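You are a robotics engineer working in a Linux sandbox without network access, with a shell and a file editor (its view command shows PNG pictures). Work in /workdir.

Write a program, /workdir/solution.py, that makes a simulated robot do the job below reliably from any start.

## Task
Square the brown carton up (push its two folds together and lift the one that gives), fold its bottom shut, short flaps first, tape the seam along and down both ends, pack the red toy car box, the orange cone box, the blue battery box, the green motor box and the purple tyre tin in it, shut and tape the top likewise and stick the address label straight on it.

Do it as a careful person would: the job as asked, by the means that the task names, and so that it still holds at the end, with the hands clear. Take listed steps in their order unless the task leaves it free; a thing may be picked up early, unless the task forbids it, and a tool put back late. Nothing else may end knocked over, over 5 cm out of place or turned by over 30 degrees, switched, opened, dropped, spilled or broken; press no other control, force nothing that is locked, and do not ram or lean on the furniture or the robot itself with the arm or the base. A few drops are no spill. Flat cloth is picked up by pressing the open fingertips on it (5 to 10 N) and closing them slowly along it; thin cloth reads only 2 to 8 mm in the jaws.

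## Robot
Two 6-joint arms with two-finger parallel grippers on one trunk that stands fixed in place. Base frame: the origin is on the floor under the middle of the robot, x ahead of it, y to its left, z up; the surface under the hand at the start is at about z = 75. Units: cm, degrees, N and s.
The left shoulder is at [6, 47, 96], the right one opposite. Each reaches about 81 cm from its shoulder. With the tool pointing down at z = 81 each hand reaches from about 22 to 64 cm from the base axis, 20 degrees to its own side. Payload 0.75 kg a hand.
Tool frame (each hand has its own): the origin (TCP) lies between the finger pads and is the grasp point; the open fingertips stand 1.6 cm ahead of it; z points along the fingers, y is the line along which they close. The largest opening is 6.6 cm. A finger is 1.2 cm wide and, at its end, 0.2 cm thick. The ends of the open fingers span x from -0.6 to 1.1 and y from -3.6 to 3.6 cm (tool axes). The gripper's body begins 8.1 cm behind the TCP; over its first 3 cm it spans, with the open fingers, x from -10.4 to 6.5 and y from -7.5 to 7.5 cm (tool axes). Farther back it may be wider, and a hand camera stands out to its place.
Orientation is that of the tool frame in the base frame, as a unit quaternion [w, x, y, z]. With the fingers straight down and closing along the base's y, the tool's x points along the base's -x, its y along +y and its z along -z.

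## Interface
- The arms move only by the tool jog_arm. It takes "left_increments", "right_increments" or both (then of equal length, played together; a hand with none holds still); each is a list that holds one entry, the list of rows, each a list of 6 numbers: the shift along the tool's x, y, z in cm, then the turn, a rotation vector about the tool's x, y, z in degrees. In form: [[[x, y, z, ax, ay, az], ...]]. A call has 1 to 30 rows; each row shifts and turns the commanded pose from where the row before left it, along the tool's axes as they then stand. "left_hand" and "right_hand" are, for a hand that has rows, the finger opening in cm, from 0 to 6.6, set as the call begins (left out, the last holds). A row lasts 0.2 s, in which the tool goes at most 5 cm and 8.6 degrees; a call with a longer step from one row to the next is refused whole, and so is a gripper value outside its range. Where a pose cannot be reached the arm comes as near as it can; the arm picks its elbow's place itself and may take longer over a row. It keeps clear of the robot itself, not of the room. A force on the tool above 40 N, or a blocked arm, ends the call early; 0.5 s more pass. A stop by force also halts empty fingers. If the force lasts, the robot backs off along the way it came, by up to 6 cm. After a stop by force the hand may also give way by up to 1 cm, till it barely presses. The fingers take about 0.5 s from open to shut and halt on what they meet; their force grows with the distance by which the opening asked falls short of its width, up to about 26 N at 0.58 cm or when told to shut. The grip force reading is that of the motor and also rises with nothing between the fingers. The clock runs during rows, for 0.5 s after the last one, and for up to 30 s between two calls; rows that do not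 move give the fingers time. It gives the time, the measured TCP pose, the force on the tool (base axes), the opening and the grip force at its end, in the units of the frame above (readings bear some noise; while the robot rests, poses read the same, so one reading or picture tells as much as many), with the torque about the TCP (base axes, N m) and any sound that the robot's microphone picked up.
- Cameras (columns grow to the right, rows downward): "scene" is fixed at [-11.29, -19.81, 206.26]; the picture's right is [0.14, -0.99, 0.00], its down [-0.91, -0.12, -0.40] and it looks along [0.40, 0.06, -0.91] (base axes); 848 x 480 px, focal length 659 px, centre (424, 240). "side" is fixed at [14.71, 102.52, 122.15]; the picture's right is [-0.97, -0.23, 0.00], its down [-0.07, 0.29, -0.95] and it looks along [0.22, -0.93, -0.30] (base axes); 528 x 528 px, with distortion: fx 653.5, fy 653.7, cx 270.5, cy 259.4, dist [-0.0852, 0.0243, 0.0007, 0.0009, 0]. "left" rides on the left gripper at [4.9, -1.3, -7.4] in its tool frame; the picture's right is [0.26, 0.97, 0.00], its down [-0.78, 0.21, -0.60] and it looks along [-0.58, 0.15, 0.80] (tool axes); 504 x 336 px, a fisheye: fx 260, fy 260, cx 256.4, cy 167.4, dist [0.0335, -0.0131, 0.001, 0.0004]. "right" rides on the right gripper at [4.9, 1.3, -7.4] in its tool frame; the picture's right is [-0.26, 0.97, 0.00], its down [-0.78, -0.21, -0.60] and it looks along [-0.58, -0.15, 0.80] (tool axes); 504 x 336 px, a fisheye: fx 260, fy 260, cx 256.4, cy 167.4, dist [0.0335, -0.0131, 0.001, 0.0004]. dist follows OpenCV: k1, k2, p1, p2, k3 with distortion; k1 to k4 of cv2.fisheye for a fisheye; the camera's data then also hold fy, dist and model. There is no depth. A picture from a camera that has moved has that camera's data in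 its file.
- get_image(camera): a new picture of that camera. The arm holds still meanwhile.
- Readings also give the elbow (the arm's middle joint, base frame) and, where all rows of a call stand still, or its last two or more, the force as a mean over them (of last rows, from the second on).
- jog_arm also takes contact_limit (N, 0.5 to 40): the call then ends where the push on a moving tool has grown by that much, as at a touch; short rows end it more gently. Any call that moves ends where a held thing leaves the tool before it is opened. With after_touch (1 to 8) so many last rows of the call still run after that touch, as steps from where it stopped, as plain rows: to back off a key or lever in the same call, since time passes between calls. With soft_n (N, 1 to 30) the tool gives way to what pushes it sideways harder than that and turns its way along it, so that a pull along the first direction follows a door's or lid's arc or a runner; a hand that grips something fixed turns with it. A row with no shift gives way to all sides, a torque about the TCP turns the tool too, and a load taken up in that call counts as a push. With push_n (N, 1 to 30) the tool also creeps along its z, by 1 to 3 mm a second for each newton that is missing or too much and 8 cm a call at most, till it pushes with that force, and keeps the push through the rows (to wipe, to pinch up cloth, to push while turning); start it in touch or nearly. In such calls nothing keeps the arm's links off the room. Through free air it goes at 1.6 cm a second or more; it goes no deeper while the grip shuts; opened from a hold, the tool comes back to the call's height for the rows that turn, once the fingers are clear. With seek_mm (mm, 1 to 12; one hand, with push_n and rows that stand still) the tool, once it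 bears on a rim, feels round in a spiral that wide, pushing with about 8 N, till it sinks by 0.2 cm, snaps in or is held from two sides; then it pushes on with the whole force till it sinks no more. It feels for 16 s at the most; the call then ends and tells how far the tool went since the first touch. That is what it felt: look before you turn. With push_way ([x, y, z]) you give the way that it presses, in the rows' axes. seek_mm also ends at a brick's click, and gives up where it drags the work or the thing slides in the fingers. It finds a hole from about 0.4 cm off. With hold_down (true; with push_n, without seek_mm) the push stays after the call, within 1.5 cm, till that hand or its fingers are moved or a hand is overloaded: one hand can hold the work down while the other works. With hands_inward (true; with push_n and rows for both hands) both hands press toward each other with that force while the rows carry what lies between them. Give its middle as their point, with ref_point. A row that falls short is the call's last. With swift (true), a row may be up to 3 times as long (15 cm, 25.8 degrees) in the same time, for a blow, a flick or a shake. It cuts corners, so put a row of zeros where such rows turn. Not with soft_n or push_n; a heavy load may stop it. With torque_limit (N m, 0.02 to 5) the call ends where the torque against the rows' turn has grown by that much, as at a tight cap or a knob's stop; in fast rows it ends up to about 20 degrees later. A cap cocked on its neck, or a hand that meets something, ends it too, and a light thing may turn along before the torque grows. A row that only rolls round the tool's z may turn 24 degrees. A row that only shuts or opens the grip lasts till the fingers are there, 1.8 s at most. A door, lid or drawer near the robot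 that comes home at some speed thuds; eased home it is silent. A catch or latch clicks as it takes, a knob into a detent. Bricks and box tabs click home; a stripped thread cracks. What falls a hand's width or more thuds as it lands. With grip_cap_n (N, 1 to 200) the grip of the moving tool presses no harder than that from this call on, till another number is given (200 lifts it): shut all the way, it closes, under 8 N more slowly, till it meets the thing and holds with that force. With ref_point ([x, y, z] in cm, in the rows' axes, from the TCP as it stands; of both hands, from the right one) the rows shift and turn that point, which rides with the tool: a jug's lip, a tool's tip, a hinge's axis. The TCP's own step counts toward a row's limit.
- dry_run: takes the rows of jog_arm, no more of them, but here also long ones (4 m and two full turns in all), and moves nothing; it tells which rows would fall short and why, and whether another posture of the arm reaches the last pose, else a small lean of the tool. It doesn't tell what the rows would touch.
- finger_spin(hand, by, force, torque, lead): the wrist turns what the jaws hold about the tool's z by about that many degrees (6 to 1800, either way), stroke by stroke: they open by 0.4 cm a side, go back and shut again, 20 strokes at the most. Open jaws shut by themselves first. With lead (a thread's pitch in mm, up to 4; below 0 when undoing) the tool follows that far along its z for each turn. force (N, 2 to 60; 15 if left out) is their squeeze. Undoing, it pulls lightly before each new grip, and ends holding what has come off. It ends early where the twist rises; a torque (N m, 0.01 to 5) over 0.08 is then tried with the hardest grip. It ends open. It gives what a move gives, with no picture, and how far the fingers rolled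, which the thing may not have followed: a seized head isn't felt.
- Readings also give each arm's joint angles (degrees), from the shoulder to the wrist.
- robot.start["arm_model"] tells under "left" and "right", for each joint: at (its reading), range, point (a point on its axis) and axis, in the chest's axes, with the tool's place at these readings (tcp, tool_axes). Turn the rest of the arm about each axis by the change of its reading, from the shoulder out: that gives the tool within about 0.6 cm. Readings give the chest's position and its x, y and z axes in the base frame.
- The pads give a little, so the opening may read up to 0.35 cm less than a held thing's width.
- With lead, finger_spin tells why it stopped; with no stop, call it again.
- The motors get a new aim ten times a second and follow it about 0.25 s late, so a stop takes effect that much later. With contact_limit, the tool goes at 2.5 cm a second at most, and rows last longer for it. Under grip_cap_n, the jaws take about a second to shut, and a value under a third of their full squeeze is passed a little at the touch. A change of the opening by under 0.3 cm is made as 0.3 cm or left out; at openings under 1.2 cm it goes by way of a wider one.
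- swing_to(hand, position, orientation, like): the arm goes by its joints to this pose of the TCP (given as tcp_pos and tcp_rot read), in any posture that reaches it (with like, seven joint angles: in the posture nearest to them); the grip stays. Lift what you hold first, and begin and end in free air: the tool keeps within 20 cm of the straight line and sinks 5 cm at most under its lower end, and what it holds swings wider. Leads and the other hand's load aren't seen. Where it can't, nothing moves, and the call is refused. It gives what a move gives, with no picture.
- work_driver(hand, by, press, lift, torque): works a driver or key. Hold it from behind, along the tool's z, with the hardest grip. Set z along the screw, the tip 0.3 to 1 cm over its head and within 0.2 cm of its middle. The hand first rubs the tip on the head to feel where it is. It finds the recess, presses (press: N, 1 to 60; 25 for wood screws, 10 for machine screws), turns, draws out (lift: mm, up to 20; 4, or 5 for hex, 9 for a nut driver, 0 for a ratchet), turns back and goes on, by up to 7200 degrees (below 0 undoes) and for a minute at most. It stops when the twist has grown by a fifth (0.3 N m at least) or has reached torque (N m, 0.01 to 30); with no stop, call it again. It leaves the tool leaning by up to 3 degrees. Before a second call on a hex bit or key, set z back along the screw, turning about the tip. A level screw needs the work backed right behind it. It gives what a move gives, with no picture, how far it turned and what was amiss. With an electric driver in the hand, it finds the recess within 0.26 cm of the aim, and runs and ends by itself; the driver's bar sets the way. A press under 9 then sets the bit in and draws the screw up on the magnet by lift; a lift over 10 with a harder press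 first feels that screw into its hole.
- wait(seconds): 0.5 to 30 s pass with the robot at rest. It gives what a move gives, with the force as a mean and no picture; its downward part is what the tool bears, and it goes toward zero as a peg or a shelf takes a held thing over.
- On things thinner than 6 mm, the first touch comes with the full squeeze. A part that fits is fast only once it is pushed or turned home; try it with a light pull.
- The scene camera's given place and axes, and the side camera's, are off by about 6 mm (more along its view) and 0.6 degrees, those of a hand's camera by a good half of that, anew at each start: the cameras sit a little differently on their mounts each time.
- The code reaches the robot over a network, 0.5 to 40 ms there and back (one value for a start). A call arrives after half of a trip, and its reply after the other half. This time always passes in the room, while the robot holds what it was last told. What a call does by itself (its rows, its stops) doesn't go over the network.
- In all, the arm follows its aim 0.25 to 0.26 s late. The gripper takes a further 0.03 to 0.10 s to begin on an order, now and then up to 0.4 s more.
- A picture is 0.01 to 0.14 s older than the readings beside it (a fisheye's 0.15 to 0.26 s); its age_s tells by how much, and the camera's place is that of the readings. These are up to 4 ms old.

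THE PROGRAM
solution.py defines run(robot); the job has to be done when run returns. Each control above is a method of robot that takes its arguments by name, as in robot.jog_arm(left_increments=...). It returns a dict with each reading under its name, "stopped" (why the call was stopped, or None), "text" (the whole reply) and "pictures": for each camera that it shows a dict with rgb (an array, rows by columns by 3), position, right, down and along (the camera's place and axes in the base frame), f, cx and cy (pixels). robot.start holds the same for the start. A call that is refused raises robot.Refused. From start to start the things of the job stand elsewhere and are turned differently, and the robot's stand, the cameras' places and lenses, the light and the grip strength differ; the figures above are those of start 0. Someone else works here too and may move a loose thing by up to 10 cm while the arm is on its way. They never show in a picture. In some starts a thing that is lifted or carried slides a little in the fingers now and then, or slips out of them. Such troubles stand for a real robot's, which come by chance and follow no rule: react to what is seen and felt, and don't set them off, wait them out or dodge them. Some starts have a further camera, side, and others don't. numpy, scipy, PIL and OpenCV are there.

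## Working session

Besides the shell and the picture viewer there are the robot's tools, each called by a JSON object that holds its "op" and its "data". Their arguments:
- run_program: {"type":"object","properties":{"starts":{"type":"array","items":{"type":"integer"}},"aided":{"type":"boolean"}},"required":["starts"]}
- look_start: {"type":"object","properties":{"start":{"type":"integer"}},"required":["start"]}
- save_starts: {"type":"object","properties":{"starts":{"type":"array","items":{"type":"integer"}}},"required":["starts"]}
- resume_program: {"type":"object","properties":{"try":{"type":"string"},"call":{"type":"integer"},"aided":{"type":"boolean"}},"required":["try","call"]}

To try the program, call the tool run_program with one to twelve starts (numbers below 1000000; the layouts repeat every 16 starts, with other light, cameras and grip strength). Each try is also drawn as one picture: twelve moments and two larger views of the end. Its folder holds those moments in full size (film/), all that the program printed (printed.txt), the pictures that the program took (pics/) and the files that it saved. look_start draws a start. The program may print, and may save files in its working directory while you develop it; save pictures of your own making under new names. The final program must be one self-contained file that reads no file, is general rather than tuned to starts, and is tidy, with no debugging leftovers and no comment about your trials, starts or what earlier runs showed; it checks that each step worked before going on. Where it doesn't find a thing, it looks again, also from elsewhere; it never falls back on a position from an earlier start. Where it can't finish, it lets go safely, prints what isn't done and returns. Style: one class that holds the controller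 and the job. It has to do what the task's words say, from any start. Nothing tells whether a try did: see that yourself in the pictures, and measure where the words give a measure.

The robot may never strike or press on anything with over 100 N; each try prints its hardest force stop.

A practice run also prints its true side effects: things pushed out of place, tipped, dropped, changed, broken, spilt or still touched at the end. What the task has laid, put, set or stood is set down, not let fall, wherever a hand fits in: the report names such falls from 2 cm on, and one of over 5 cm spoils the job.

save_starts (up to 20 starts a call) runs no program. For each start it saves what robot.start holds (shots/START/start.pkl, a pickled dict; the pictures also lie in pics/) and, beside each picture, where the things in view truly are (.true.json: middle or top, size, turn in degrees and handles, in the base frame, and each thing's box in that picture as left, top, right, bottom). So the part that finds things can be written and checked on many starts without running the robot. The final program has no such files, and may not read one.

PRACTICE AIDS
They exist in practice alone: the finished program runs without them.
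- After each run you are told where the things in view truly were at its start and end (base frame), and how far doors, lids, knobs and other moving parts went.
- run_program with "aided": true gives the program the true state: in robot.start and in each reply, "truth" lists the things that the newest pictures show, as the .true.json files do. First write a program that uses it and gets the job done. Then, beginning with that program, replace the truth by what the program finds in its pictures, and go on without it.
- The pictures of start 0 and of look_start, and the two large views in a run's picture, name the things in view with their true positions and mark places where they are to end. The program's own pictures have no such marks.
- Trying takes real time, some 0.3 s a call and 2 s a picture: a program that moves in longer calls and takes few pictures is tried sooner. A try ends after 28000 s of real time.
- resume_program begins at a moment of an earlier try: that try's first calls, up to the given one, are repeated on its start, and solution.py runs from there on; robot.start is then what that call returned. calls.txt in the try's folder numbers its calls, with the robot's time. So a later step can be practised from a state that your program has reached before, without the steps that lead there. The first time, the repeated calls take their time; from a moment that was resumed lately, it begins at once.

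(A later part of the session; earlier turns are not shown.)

```bash
cd /workdir; ls; ls p; wc -l p/*.py
```

```text
dev
p
pics
runs
s
shots
solution.py
start0
v
00_geo.py
10_see.py
20_move.py
25_cal.py
30_square.py
90_run.py
95_dev.py
b
mock.py
mockpatch.py
  192 p/00_geo.py
  192 p/10_see.py
  180 p/20_move.py
   94 p/25_cal.py
  109 p/30_square.py
    1 p/90_run.py
   52 p/95_dev.py
   50 p/mock.py
   12 p/mockpatch.py
  882 total
```

```bash
cd /workdir; cat p/00_geo.py p/20_move.py
```

```text
"""Squares a flat carton up, folds and tapes its bottom, packs it, shuts and tapes its top and labels it.

Lengths are in cm and angles in degrees. A pose is a pair of a position and a matrix whose columns are the axes.
"""
import cv2
import numpy as np
from scipy.optimize import least_squares, minimize
from scipy.spatial.transform import Rotation

X, Y, Z = np.eye(3)
SIDE = {'left': 1, 'right': -1}
TABLE = 75.0


# ---------------------------------------------------------------- geometry

def vec(*values):
    return np.array(values, float)


def unit(v):
    return np.asarray(v, float) / np.linalg.norm(v)


def sin(angle):
    return np.sin(np.radians(angle))


def cos(angle):
    return np.cos(np.radians(angle))


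def spin(vector):
    """The rotation that a rotation vector stands for."""
    return Rotation.from_rotvec(vector, degrees=True).as_matrix()


def turn(axis, angle):
    return spin(unit(axis) * angle)


def spin_of(axes):
    return Rotation.from_matrix(axes).as_rotvec(degrees=True)


def heading(v):
    return np.degrees(np.arctan2(v[1], v[0]))


def frame(z, y):
    """Axes with this z, and with y as near to the given one as can be."""
    z = unit(z)
    x = unit(np.cross(y, z))
    return np.column_stack([x, np.cross(z, x), z])


def pointing(azimuth, dip, roll=0):
    """Tool axes that point along an azimuth and dip under the level; at roll 0 the hand's camera is underneath."""
    return turn(Z, azimuth) @ frame([cos(dip), 0, -sin(dip)], Y) @ turn(Z, roll)


def tip_at(point, axes, across=0.0):
    """The pose that puts the fingertips' middle, or a spot so far along the jaws' line, at the point."""
    return point - axes @ vec(0.25, across, 1.6), axes


def shifted(pose, by):
    return pose[0] + by, pose[1]


def blend(a, b, t):
    return a[0] + (b[0] - a[0]) * t, a[1] @ spin(spin_of(a[1].T @ b[1]) * t)


def block(low, high, pitch=1.5):
    """Points on the faces of a box."""
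    lines = [np.linspace(a, b, int(np.ceil((b - a) / pitch)) + 1) for a, b in zip(low, high)]
    points = np.stack(np.meshgrid(*lines), -1).reshape(-1, 3)
    return points[(np.isclose(points, low) | np.isclose(points, high)).any(1)]


# ---------------------------------------------------------------- the arms

LOWEST = vec(-175, -104, 8, -175, 4, -175)
HIGHEST = vec(175, 70, 178, 175, 126, 175)
FRICTION = vec(0.14, 0.60, 0.43, 0.14, 0.22, 0.18)      # lag of each joint behind its command
FRICTION_PER_LOAD = vec(0, 0.06, 0, 0.1, 0, 0)
SAG_PER_LOAD = vec(0, 0.2, 0.11, 0.48, 0.25, 0)
BODY = np.vstack([block((-3.3, -7.5, -10), (3.3, 7.5, -7.8)), block((3.5, -2.9, -9), (6.4, 2.9, -6.8)),
                  block((-10.8, -2.2, -14), (-6, 2.2, -10)), block((-3, -3, -23), (3, 3, -10))])


def hand_points(pose, opening=6.6):
    """Points on the fingers, the gripper's body, its camera and the wrist."""
    fingers = [(0.25 + x * (0.85 + 0.3 * back), y * (opening / 2 + inner * (0.2 + 0.42 * back)), 1.6 - back)
               for back in range(9) for x in (-1, 0, 1) for y in (-1, 1) for inner in (0, 1)]
    return np.vstack([fingers, BODY]) @ pose[1].T + pose[0]


def shoulder(hand):
    return vec(6, 47 * SIDE[hand], 96)


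def links(hand, q):
    """The tool's pose at these joint angles, and each joint's point and axis."""
    sign, base = -SIDE[hand], shoulder(hand)
    out = vec(cos(sign * q[0]), sin(sign * q[0]), 0)
    across = vec(-out[1], out[0], 0)
    elbow = base + 30.59 * (out * sin(q[1] + 11.2) + Z * cos(q[1] + 11.2))
    fore = out * sin(q[1] + q[2]) + Z * cos(q[1] + q[2])
    wrist = elbow + 30 * fore
    bend = turn(fore, sign * q[3]) @ across
    z = turn(bend, q[4]) @ fore
    pose = wrist + 20 * z, frame(z, turn(z, sign * q[5]) @ bend)
    return (pose, np.array([base, base, elbow, wrist, wrist, wrist]),
            np.array([sign * Z, across, across, sign * fore, bend, sign * z]))


def forward(hand, q):
    return links(hand, q)[0]


def inverse(hand, pose):
    """The joint angles that give this pose, or None where the wrist is too far off."""
    (point, axes), sign = pose, -SIDE[hand]
    z, y = axes[:, 2], axes[:, 1]
    reach = point - 20 * z - shoulder(hand)
    span = np.linalg.norm(reach)
    if not 5 < span < 60.5:
        return None
    out = unit(reach * (1, 1, 0))
    across = vec(-out[1], out[0], 0)
    upper = np.degrees(np.arctan2(reach @ out, reach[2]) - np.arccos((30.59 ** 2 + span ** 2 - 900) / (61.18 * span)))
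    fore = (reach - 30.59 * (out * sin(upper) + Z * cos(upper))) / 30
    under = np.cross(across, fore)
    roll = heading((z @ under, z @ across))
    bend = across * cos(roll) - under * sin(roll)
    return vec(sign * heading(out), upper - 11.2, heading((fore[2], fore @ out)) % 360 - upper + 11.2, sign * roll,
               np.degrees(np.arccos(np.clip(z @ fore, -1, 1))), sign * heading((bend @ y, np.cross(bend, y) @ z)))


def leeway(hand, pose):
    """How far the nearest joint is from its limit at this pose; negative where the pose is out of reach."""
    q = inverse(hand, pose)
    return -99.0 if q is None else min((q - LOWEST).min(), (HIGHEST - q).min())


def lead(hand, q, way):
    """What the joints' commands must be ahead by to make up for friction and for the arm's weight."""
    (point, axes), points, pins = links(hand, q)
    load = np.zeros(6)
    for middle, mass, count in (((points[1] + points[2]) / 2, 0.9, 2), ((points[2] + points[3]) / 2, 0.8, 3),
                                (point - 10 * axes[:, 2], 0.9, 6)):
        load[:count] += (np.cross(middle - points[:count], -0.0981 * mass * Z) * pins[:count]).sum(1)
    return (FRICTION + FRICTION_PER_LOAD * np.abs(load)) * way - SAG_PER_LOAD * load


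# ---------------------------------------------------------------- cameras

def pixel(camera, points):
    """Where points fall in a camera's picture."""
    local = (np.asarray(points, float) - camera['position']) @ camera['axes']
    k = camera.get('dist')
    if camera.get('model') == 'fisheye':
        radius = np.hypot(local[..., 0], local[..., 1]) + 1e-9
        angle = np.arctan2(radius, local[..., 2])
        bent = angle * (1 + k[0] * angle ** 2 + k[1] * angle ** 4 + k[2] * angle ** 6 + k[3] * angle ** 8)
        flat = local[..., :2] * (np.where(angle < 1.4, bent, 9) / radius)[..., None]
    else:
        flat = local[..., :2] / np.maximum(local[..., 2:], 1)
        if k is not None:
            square = (flat ** 2).sum(-1, keepdims=True)
            flat = flat * (1 + k[0] * square + k[1] * square ** 2)
    return flat * (camera['f'], camera.get('fy', camera['f'])) + (camera['cx'], camera['cy'])


def nudged(camera, error):
    """The camera moved by three lengths and turned by three angles, along and about its own axes."""
    return {**camera, 'position': camera['position'] + camera['axes'] @ error[:3],
            'axes': camera['axes'] @ spin(error[3:])}


def grid(middle, axes, half, scale):
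    """Points on a rectangle, scale to a cm: columns run along the first axis, rows along the second."""
    a, b = np.meshgrid(*[np.arange(-round(h * scale), round(h * scale) + 1) / scale for h in half])
    return middle + a[..., None] * axes[:, 0] + b[..., None] * axes[:, 1]


def sample(camera, points, image=None):
    """The picture's colours, or those of an image like it, at a grid of points."""
    at = pixel(camera, points).astype('float32')
    return cv2.remap(camera['rgb'] if image is None else image, at[..., 0], at[..., 1], cv2.INTER_LINEAR)


class Packer:
    """Controls the robot and does the job."""

    def __init__(self, robot):
        self.robot, self.last = robot, robot.start
        self.offset = {hand: np.zeros(6) for hand in SIDE}       # true joint angles less their readings
        self.camera_error = {name: np.zeros(6) for name in ('scene', *SIDE)}
        self.way = {hand: np.zeros(6) for hand in SIDE}          # the way in which each joint last went
        self.aim, self.sent, self.mount = {}, {}, {}
        self.load = {hand: np.zeros((0, 3)) for hand in SIDE}    # points on what a hand holds, in its axes
        self.place = {'platform': np.zeros(3)}
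        self.looks = dict(LOOKS)
        self.gains = {name: np.ones(3) for name in self.camera_error}
        for hand in SIDE:
            point, axes = self.aim[hand] = self.pose(hand)
            seen = robot.start['pictures'][hand]
            self.mount[hand] = (axes.T @ (seen['position'] - point),
                                axes.T @ np.column_stack([seen['right'], seen['down'], seen['along']]))
            self.rebase(hand)

    # ------------------------------------------------------------ moving

    def reading(self, hand):
        return np.delete(np.array(self.last[hand + '_joint angles'], float), 2)

    def pose(self, hand):
        return forward(hand, self.reading(hand) + self.offset[hand])

    def lag(self, hand):
        """How far the hand is from where it was sent."""
        return self.pose(hand)[0] - self.aim[hand][0]

    def opening(self, hand):
        return self.last[hand + '_opening']

    def rebase(self, hand):
        """Takes the hand to be free, so that the next move makes up for what it is off by."""
        q = self.reading(hand)
        self.sent[hand] = forward(hand, q + lead(hand, q, self.way[hand]))

    def plan(self, hand, poses):
        """For each pose the joints' ways and the command that gets the hand there."""
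        steps, before, way = [], inverse(hand, self.aim[hand]), self.way[hand]
        for pose in poses:
            q = inverse(hand, pose)
            if q is None or np.abs(q - before).max() > 90 or min((q - LOWEST).min(), (HIGHEST - q).min()) < 0:
                raise RuntimeError(f'the {hand} hand cannot reach {np.round(pose[0])}')
            way, before = np.clip(way + (q - before) / 0.1, -1, 1), q
            q = q - self.offset[hand]
            steps.append((pose, way, forward(hand, q + lead(hand, q, way))))
        return steps

    def go(self, left=None, right=None, step=3.0, angle=7.0, touching=(), **options):
        """Moves the hands together along straight lines through their poses; tells whether nothing stopped them.

        Hands that are touching something keep their command, and so go on pressing.
        """
        routes = {hand: route if isinstance(route, list) else [route]
                  for hand, route in (('left', left), ('right', right)) if route is not None}
        tracks = {hand: [self.aim[hand]] for hand in routes}
        for index in range(max(map(len, routes.values()))):
            legs = {hand: (tracks[hand][-1], route[min(index, len(route) - 1)]) for hand, route in routes.items()}
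            count = 1 + int(max(max(np.linalg.norm(b[0] - a[0]) / step, np.linalg.norm(spin_of(a[1].T @ b[1])) / angle)
                                for a, b in legs.values()) - 1e-6)
            for hand, (a, b) in legs.items():
                tracks[hand] += [blend(a, b, (i + 1) / count) for i in range(count)]
        plans = {hand: self.plan(hand, track[1:]) for hand, track in tracks.items()}
        rows = {hand: [] for hand in plans}
        for steps in zip(*plans.values()):
            legs = {hand: (self.sent[hand], command) for hand, (_, _, command) in zip(plans, steps)}
            count = 1 + int(max(max(np.linalg.norm(b[0] - a[0]) / 4.9, np.linalg.norm(spin_of(a[1].T @ b[1])) / 8.5)
                                for a, b in legs.values()))
            if len(next(iter(rows.values()))) + count > 30 and not self.send(rows, options):
                return False
            for hand, state in zip(plans, steps):
                poses = [blend(*legs[hand], i / count) for i in range(count + 1)]
                rows[hand] += [np.r_[a[1].T @ (b[0] - a[0]), spin_of(a[1].T @ b[1])].tolist() for a, b in zip(poses, poses[1:])]
                self.aim[hand], self.way[hand], self.sent[hand] = state
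        if not self.send(rows, options):
            return False
        for hand in plans:
            if hand not in touching:
                self.rebase(hand)
        return True

    def send(self, rows, options):
        """Plays the rows and empties them."""
        self.last = self.robot.jog_arm(**{hand + '_increments': [list(rows[hand])] for hand in rows}, **options)
        stopped = self.last['stopped'] or any(np.linalg.norm(self.lag(hand)) > 9 for hand in rows)
        for hand in rows:
            rows[hand].clear()
            if stopped:
                self.aim[hand] = self.pose(hand)
                self.rebase(hand)
        return not stopped

    def move(self, left=None, right=None, **options):
        """Like go, for moves that nothing should stop."""
        if not self.go(left, right, **options):
            raise RuntimeError('an arm was stopped on its way')

    def grip(self, hand, opening, rows=4, **options):
        self.move(**{hand: [self.aim[hand]] * rows, hand + '_hand': opening}, **options)

    def touch(self, hand, way, most, limit=5):
        """Feels along a way; tells whether the hand met something."""
        return not self.go(**{hand: shifted(self.aim[hand], most * unit(way))}, step=0.3, contact_limit=limit)

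    def gaps(self, points, ignored=()):
        """For each solid around, how far each point lies outside it in x, y and z."""
        for name in self.place.keys() - set(ignored):
            middle, axes = spot(self.place[name])
            local = (points - middle) @ axes
            for solid in BULK.get(name) or [np.vstack(self.looks[name][1])]:
                yield np.maximum(solid.min(0) - (0, 0, 99) - local, local - solid.max(0))

    def room(self, points, *ignored):
        """The least distance from the points to the things around; negative where they are inside one."""
        return min((np.linalg.norm(np.maximum(gap, 0), axis=1) + np.minimum(gap.max(1), 0)).min()
                   for gap in self.gaps(points, ignored))

    def deficit(self, hand, pose):
        """How much higher the hand and its load would have to be to pass clear over everything."""
        points = np.vstack([hand_points(pose), self.load[hand] @ pose[1].T + pose[0]])
        return 2 + max(np.max(-gap[gap[:, :2].max(1) < 1.5, 2], initial=TABLE - points[:, 2].min())
                       for gap in self.gaps(points))

    def route(self, hand, goal):
        """Poses that take the hand to the goal by its joints, raised where something is in the way."""
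        if leeway(hand, goal) < 0:
            raise RuntimeError(f'the {hand} hand cannot reach {np.round(goal[0])}')
        start = self.aim[hand]
        ends = [shifted(pose, max(0, self.deficit(hand, pose)) * Z) for pose in (start, goal)]
        a, b = [inverse(hand, high if leeway(hand, high) > 0 else low) for high, low in zip(ends, (start, goal))]
        fine = [forward(hand, q) for q in np.linspace(a, b, 40)]
        cost = np.cumsum([0] + [max(np.linalg.norm(v[0] - u[0]) / 4.0, np.linalg.norm(spin_of(u[1].T @ v[1])) / 7.0,
                                    np.abs(b - a).max() / 39 / 10.0) for u, v in zip(fine, fine[1:])])
        share = np.interp(np.linspace(0, cost[-1], int(cost[-1]) + 2), cost, np.linspace(0, 1, 40))
        poses = [forward(hand, a + (b - a) * t) for t in share]
        need = np.maximum([self.deficit(hand, pose) for pose in poses], 0)
        index = np.arange(len(need))
        lift = np.maximum((need - 1.5 * np.abs(index - index[:, None])).max(1), 0)
        return [shifted(pose, up * Z) for pose, up in zip(poses, lift)] + [goal]

    def travel(self, left=None, right=None, **options):
        """Takes hands through free air to poses that can be come down on."""
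        goals = {'left': left, 'right': right}
        self.move(**{hand: self.route(hand, goal) for hand, goal in goals.items() if goal is not None},
                  step=4.5, angle=8.0, **options)

    def park(self, *hands):
        """Draws the hands, or both, back over the robot's own platform, out of the scene camera's view."""
        self.travel(**{hand: (vec(8, 29 * SIDE[hand], 104), pointing(-90 * SIDE[hand], 80)) for hand in hands or SIDE})

    # ------------------------------------------------------------ taking pictures

    def look(self, name):
        """A new picture, with the camera's true place."""
        if name in SIDE:
            self.last = self.robot.wait(seconds=0.5)
        seen = dict(self.robot.get_image(camera=name)['pictures'][name], name=name)
        seen['told'] = np.array(seen['position'], float), np.column_stack([seen['right'], seen['down'], seen['along']])
        seen['tint'] = tint(seen['rgb'], self.gains[name])
        seen['readings'] = {hand: self.reading(hand) for hand in SIDE}
        return self.placed(seen, self.offset, self.camera_error)

    def placed(self, seen, offset, camera_error):
        """The picture with the place that its camera has, given these errors of the joints and the cameras."""
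        name, (point, axes) = seen['name'], seen['told']
        if name in SIDE:
            tool, tool_axes = forward(name, seen['readings'][name] + offset[name])
            point, axes = tool + tool_axes @ self.mount[name][0], tool_axes @ self.mount[name][1]
        return nudged({**seen, 'position': point, 'axes': axes}, camera_error[name])

    def viewpoint(self, hand, target, axes, distance):
        """The pose with these axes in which the hand's camera sees the target beyond the fingers."""
        return target - axes @ (distance * unit([-0.4, 0.1 * SIDE[hand], 0.91]) + self.mount[hand][0]), axes
```

```bash
cd /workdir; cat p/10_see.py p/25_cal.py
```

```text
def cast(camera, points, height):
    """Where the camera's rays through the points meet a level plane."""
    rays = points - camera['position']
    return camera['position'] + rays * (height - camera['position'][2]) / np.minimum(rays[..., 2:], -0.5)


# ---------------------------------------------------------------- colours and outlines

WOOD = vec(1.116, 1, 0.719)                             # the table's colour, which serves as a white balance
COLOURS = {'red': (0, 18, 0.42, 9), 'orange': (40, 19, 0.55, 9), 'blue': (-108, 25, 0.35, 9),
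           'green': (145, 35, 0.3, 9), 'purple': (-62, 25, 0.35, 9), 'brown': (46, 13, 0.2, 0.7),
           'grey': (-127, 45, 0.07, 0.3), 'yellow': (75, 22, 0.17, 0.7)}    # hue, its leeway, least and most chroma


def balance(views):
    """What a camera's colours must be multiplied by, going by the bare wood in its pictures."""
    plane = grid(vec(48, -5, TABLE), np.eye(3), (20, 60), 1)
    logs = np.log(np.vstack([sample(seen, plane, cv2.blur(seen['rgb'], (3, 3))).reshape(-1, 3) for seen in views]) + 0.5)
    ratios = logs[logs[:, 1] > 3.7] - logs[logs[:, 1] > 3.7, 1:2]
    ratios = ratios[(np.abs(ratios - np.log(WOOD)) < (0.25, 1, 0.2)).all(1)]
    wood = np.percentile(ratios, 20, axis=0)
    for _ in range(8):
        wood = np.median(ratios[np.abs(ratios[:, 0] - wood[0]) < 0.04], axis=0)
    return WOOD / np.exp(wood)


def tint(rgb, gains):
    """Hue, chroma and the brightness beside that of wood and card; glare changes neither of the first two."""
    red, green, blue = cv2.split(cv2.GaussianBlur((rgb * gains).astype('float32'), (0, 0), 0.7))
    hue, chroma = heading((red - green, green - blue)), np.hypot(red - green, green - blue)
    light = (red + green + blue) / 3 + 2
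    level = np.percentile(np.append(light[(np.abs(hue - 60) < 22) & (chroma > 0.2 * light) & (light > 30)], 90), 65)
    return hue, chroma / np.minimum(light, level), light / level


def likeness(seen, colour):
    """From 1 for the colour down to -1 for another; greys, as of the robot or of print, hardly count."""
    hue, chroma, light = seen['tint']
    if colour == 'white':
        depth = np.minimum((light - 1.2) / 0.35, (0.2 - chroma / light) / 0.06)
    else:
        middle, slack, least, most = COLOURS[colour]
        depth = np.minimum((slack - np.abs((hue - middle + 180) % 360 - 180)) / 6,
                           np.minimum(chroma - least, most - chroma) / (0.25 * least))
    other = np.interp(chroma / np.maximum(light, 1) ** 2, (0.15, 0.25), (0.25, 1))
    return (np.clip(0.5 + depth / 2, 0, 1) * (1 + other) - other).astype('float32')


def corners(low, high):
    return block(low, high, 1000)


def slab(length, width, low, high):
    return corners((-length / 2, -width / 2, low), (length / 2, width / 2, high))


def drum(radius, low, high):
    return np.array([(radius * cos(a), radius * sin(a), z) for a in range(0, 360, 20) for z in (low, high)])


def spot(place):
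    """The pose on the table that a place, which is x, y and a heading, stands for."""
    return vec(place[0], place[1], TABLE), turn(Z, place[2])


def within(place, points):
    """Points given in the axes of a place, in the base's."""
    middle, axes = spot(place)
    return middle + np.asarray(points, float) @ axes.T


def outline(camera, solids, plane, scale):
    """How much of each cell of a level grid the convex solids cover, as the camera sees them."""
    mask = np.zeros(plane.shape[:2], 'uint8')
    for points in solids:
        flat = (cast(camera, points, plane[0, 0, 2]) - plane[0, 0])[:, :2] * scale
        cv2.fillConvexPoly(mask, cv2.convexHull(np.round(flat * 16).astype('int32')), 255, cv2.LINE_AA, 4)
    return mask.astype('float32') / 255


def rim(mask, width):
    return cv2.dilate(mask, np.ones((2 * width + 1,) * 2, 'uint8')) - mask


def search(seen, colour, solids, middle, reach, headings, scale=3):
    """The place within reach of the middle where the solids best cover a patch of the colour."""
    points = np.vstack(solids)
    height, radius = TABLE + points[:, 2].mean(), np.ceil(np.linalg.norm(np.ptp(points, axis=0)) * 0.7 + 2)
    middle, reach = vec(*middle[:2], height), np.broadcast_to(reach, 2)
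    weights = sample(seen, grid(middle, np.eye(3), reach + radius, scale), likeness(seen, colour))
    plane, best = grid(middle, np.eye(3), (radius, radius), scale), []
    for angle in headings:
        mask = outline(seen, [within((*middle[:2], angle), points) for points in solids], plane, scale)
        _, score, _, at = cv2.minMaxLoc(cv2.matchTemplate(weights, mask - 0.7 * rim(mask, scale), cv2.TM_CCORR))
        best.append((score, *(middle[:2] + vec(*at) / scale - reach), angle))
    return vec(*max(best)[1:])


def fit(views, colour, model, guess, steps, scale=6):
    """Adjusts a place, and further figures that shape the model, till its outline covers the colour in all views.

    Gives the figures, and the share of the outline that shows the colour in the view that shows most of it.
    """
    def solids(figures):
        return [within(figures, points) for points in model(*figures[3:])]

    points, layers = np.vstack(solids(guess)), []
    for seen in views:
        flat = cast(seen, points, points[:, 2].mean())
        half = np.minimum(np.ptp(flat, axis=0)[:2] / 2 + 5, 45)
        plane = grid(np.clip((flat.min(0) + flat.max(0)) / 2, points.mean(0) - 25, points.mean(0) + 25), np.eye(3), half, scale)
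        layers.append((seen, plane, sample(seen, plane, likeness(seen, colour))))

    def cost(change):
        shapes = solids(guess + change * steps)
        return 0.02 * change @ change - sum(np.vdot(outline(seen, shapes, plane, scale), weights)
                                            for seen, plane, weights in layers) / scale ** 2

    change = np.zeros(len(guess))
    for size in (1, -0.5, 0.25):
        simplex = change + size * np.vstack([0 * change, np.eye(len(change))])
        change = minimize(cost, change, method='Nelder-Mead',
                          options={'initial_simplex': simplex, 'xatol': 0.03, 'fatol': 1}).x
    figures = guess + change * steps
    masks = [(outline(seen, solids(figures), plane, scale), weights) for seen, plane, weights in layers]
    return figures, max(np.vdot(mask, weights > 0) / (mask.sum() + 1) for mask, weights in masks)


# ---------------------------------------------------------------- the things

GOODS = {'red box': (8.5, 4.0, 3.6), 'orange box': (7.0, 4.2, 3.2), 'blue box': (6.0, 3.1, 3.6),
         'green box': (5.0, 3.6, 3.0), 'purple tin': (4.9, 4.9, 3.6)}
LOOKS = {'carton': ('brown', [slab(25.4, 37.2, 0.2, 0.8)]),      # colour, and the solids that have it
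         'tray': ('grey', [slab(23, 24, 0.2, 1.1)]),
         'label': ('white', [slab(11.4, 7.6, 7.48, 7.52)]),
         'tape gun': ('red', [drum(3.7, 5.3, 5.4), corners((-19.3, -4.0, 1.8), (-6.1, -2.0, 4.0))]),
         **{name: (name.split()[0], [drum(length / 2, 0.4, 0.4 + height) if length == width
                                     else slab(length, width, 0.4, 0.4 + height)])
            for name, (length, width, height) in GOODS.items()}}
BULK = {'platform': [corners((-42, -62, 0), (17.5, 62, 8.3))],   # solids to keep clear of, if not those above
        'table': [corners((42, -70, 0), (90, 70, 27)), corners((29, 28, 0), (90, 70, 15))],
        'label': [slab(11.4, 7.6, 0, 7.6), slab(12, 12, 0, 7.6) + 2.6 * X],
        'tape gun': [slab(10.8, 6, 0, 5.5), slab(6, 10.8, 0, 5.5), slab(8.8, 8.8, 0, 5.5),
                     corners((-19.5, -4.2, 0), (0, -1.8, 4.2)), corners((-8.5, -4, 0), (0, 1.5, 1)),
                     corners((0, -7.2, 0), (11.8, 0, 5.5))]}
MARKS = {'carton': [((x, y, z), (2, 2)) for x in (-12.5, 12.5) for y, z in ((18.4, 0.7), (-18.4, 0.9), (3.6, 1))]
                   + [((x, 3.6, 1.1), (2.3, 2)) for x in (-5, 5)],      # level patches to recognise, and half sizes
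         'tray': [((x, y, 0.9), (2, 2)) for x in (-11, 11) for y in (-11.5, 11.5)],
         'label': [((x, 0, 7.5), (2.5, 3.4)) for x in (-3, 3)],
         'tape gun': [((0, 0, 5.4), (4, 4))],
         **{name: [((0, 0, 0.4 + height), vec(length, width) * (0.35 if length == width else 0.45))]
            for name, (length, width, height) in GOODS.items()}}

UPRIGHT = np.eye(3)                                     # the carton's own x runs along its seam, z to its upper end
LYING = np.column_stack([Y, -Z, -X])
OPEN, SHUT = (0, 0, 0, 0), (90, 90, 90, 90)             # angles of an end's far, near, left and right flap
RIM = 4.65                                              # from the carton's middle to its short flaps' hinges


def panels(axes, upper, lower, square=90):
    """The walls and flaps of the carton with these axes, about its middle."""
    sheets = []
    for index, (out, apart, half, high) in enumerate(((X, 11.3, 7.5, RIM), (-X, 11.3, 7.5, RIM),
                                                      (Y, 7.8, 11, 5.1), (-Y, 7.8, 11, 5.1))):
        hinges = [out * apart + np.outer((-half, half), np.cross(Z, out)) + end * high * Z for end in (1, -1)]
        sheets.append(np.vstack(hinges))
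        for hinge, end, angle in zip(hinges, (1, -1), (upper[index], lower[index])):
            sheets.append(np.vstack([hinge, hinge + 7.65 * (end * Z * cos(angle) - out * sin(angle))]))
    shear = np.column_stack([X, vec(cos(square), sin(square), 0), Z])
    return np.array(sheets) @ (axes @ shear).T


def resting(sheets):
    return sheets - sheets[..., 2].min() * Z


def recognise(reference, seen, middle, axes, half, reach, scale=5):
    """The pixel at which a level patch of the reference picture shows in another picture, or None."""
    distance = np.linalg.norm(middle - seen['position'])
    if distance > 65 or not np.all(np.abs(pixel(seen, middle) / (seen['cx'], seen['cy']) - 1) < 1):
        return None
    pattern = sample(reference, grid(middle, axes, half, scale))
    scores = cv2.matchTemplate(sample(seen, grid(middle, axes, np.add(half, reach), scale)),
                               cv2.GaussianBlur(pattern, (0, 0), distance / 100), cv2.TM_CCOEFF_NORMED)
    _, best, _, (column, row) = cv2.minMaxLoc(scores)
    if best < 0.72 or not (0 < row < scores.shape[0] - 1 and 0 < column < scores.shape[1] - 1):
        return None
    at = [index + (a - c) / (2 * (a - 2 * b + c) - 1e-6)
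          for index, (a, b, c) in ((column, scores[row, column - 1:column + 2]), (row, scores[row - 1:row + 2, column]))]
    return pixel(seen, middle + axes[:, :2] @ (at - (vec(*scores.shape[::-1]) - 1) / 2) / scale)
    def find(self, name, views, reach=12, turned=20):
        """Looks for a thing around its place, in these pictures first, then from elsewhere; tells how far off it was."""
        colour, solids = self.looks[name]
        before = self.place[name]
        headings = before[2] + np.linspace(-turned, turned, 2 * round(turned / 7) + 1)
        for azimuth in (45, 90, 0, None):
            guesses = [search(seen, colour, solids, before, reach, headings) for seen in views]
            place, share = max((fit(views, colour, lambda: solids, guess, vec(0.5, 0.5, 4)) for guess in guesses),
                               key=lambda result: result[1])
            if share > 0.45:
                self.place[name] = place
                return np.linalg.norm(place[:2] - before[:2])
            hand = 'left' if before[1] > 0 else 'right'
            if azimuth is None or len(self.load[hand]):
                raise RuntimeError(f'the {name} is not to be seen')
            self.travel(**{hand: self.viewpoint(hand, spot(before)[0], pointing(-SIDE[hand] * azimuth, 55), 42)})
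            views = [self.look('scene'), self.look(hand)]

    def take_stock(self, overview):
        """Finds the table's edge and the things of the job."""
        plane = grid(vec(35, -5, TABLE), np.eye(3), (22, 55), 4)
        wood = np.percentile(sample(overview, plane, likeness(overview, 'yellow')), 75, axis=0)
        self.place['table'] = vec(plane[0, np.argmin(np.cumsum(wood - 0.3)), 0], 0, 0)
        for name, middle, reach, turned in (('carton', (45, -15), (20, 30), 45), ('purple tin', (42, 10), (24, 35), 0),
                                            ('label', (55, 5), (22, 35), 40), ('tape gun', (48, -48), (20, 22), 50)):
            self.place[name] = vec(*middle, 0)
            self.find(name, [overview], reach, turned)
        for name in GOODS:
            self.place[name] = self.place['purple tin']
            self.find(name, [overview], 22, 90)
        self.place['tray'] = np.mean([self.place[name] for name in GOODS], axis=0) * (1, 1, 0)
        self.find('tray', [overview], 8, 90)

    def get_bearings(self):
        """Finds the things, and learns where the hands and the cameras truly are."""
        for _ in range(3):
            self.park()
            self.gains['scene'] = balance([self.look('scene')])
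            overview, views = self.look('scene'), []
            self.take_stock(overview)
            for hand, share, tilts in (
                    ('left', 0.3, ((0, 40, -120), (-60, 60, 0), (-120, 40, -120), (30, 40, 120), (-90, 40, 120), (0, 60, -60))),
                    ('right', 0.7, ((60, 60, 0), (90, 60, -60), (0, 45, 120), (-30, 60, -120), (120, 40, 120), (90, 40, -120)))):
                target = spot((1 - share) * self.place['tray'] + share * self.place['carton'])[0]
                for tilt in tilts:
                    pose = self.viewpoint(hand, target, pointing(*tilt), 34)
                    if leeway(hand, pose) > 4 and self.deficit(hand, pose) < 0:
                        self.travel(**{hand: pose})
                        views.append(self.look(hand))
                self.gains[hand] = balance([seen for seen in views if seen['name'] == hand])
                self.park(hand)
            if self.calibrate(overview, views):
                return self.take_stock(self.look('scene'))
        raise RuntimeError('the cameras do not agree')

    def calibrate(self, overview, views):
        """Finds the errors of joints and cameras that make the views agree with the overview; tells whether they do."""
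        spreads = np.r_[[1.2, 0.6, 0.8, 2.5, 1.6, 0.8] * 2, [0.5, 0.5, 0.8, 0.5, 0.5, 0.5], [0.3] * 12]
        marks = [(pixel(overview, within(self.place[name], point)), within(self.place[name], point), name, half)
                 for name in MARKS for point, half in MARKS[name]]
        first = np.array([mark[1] for mark in marks])

        def arranged(errors):
            parts = (errors * spreads).reshape(5, 6)
            offset, camera_error = dict(zip(SIDE, parts)), dict(zip(('scene', *SIDE), parts[2:]))
            scene, *hands = [self.placed(seen, offset, camera_error) for seen in (overview, *views)]
            rays = (first - overview['position']) @ overview['axes'] @ scene['axes'].T
            return offset, camera_error, scene, hands, cast(scene, scene['position'] + rays, first[:, 2:])

        def misses(errors):
            *_, hands, points = arranged(errors)
            return np.vstack([pixel(seen, points[list(found)]) - np.reshape(list(found.values()), (-1, 2))
                              for seen, found in zip(hands, sightings)])

        def residuals(errors):
            miss = misses(errors) / tolerance
            square = (miss ** 2).sum(1, keepdims=True) + 1e-9
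            return np.append(2 * miss * np.sqrt(np.log1p(square) / square), errors)

        errors = np.zeros(len(spreads))
        for reach, tolerances in ((6, (12, 4)), (2, (2,)), (1, (1.5,))):
            _, _, scene, hands, points = arranged(errors)
            sightings = [{index: at for index, (point, (_, _, name, half)) in enumerate(zip(points, marks))
                          if (at := recognise(scene, seen, point, turn(Z, self.place[name][2]), half, reach)) is not None}
                         for seen in hands]
            for tolerance in tolerances:
                errors = least_squares(residuals, errors, ftol=1e-4).x
        self.offset, self.camera_error = arranged(errors)[:2]
        for hand in SIDE:
            self.aim[hand] = self.pose(hand)
        owners = np.repeat([seen['name'] for seen in views], [len(found) for found in sightings])
        good = np.linalg.norm(misses(errors), axis=1) < 2
        return all(good[owners == hand].sum() >= max(12, 0.6 * (owners == hand).sum()) for hand in SIDE)
```

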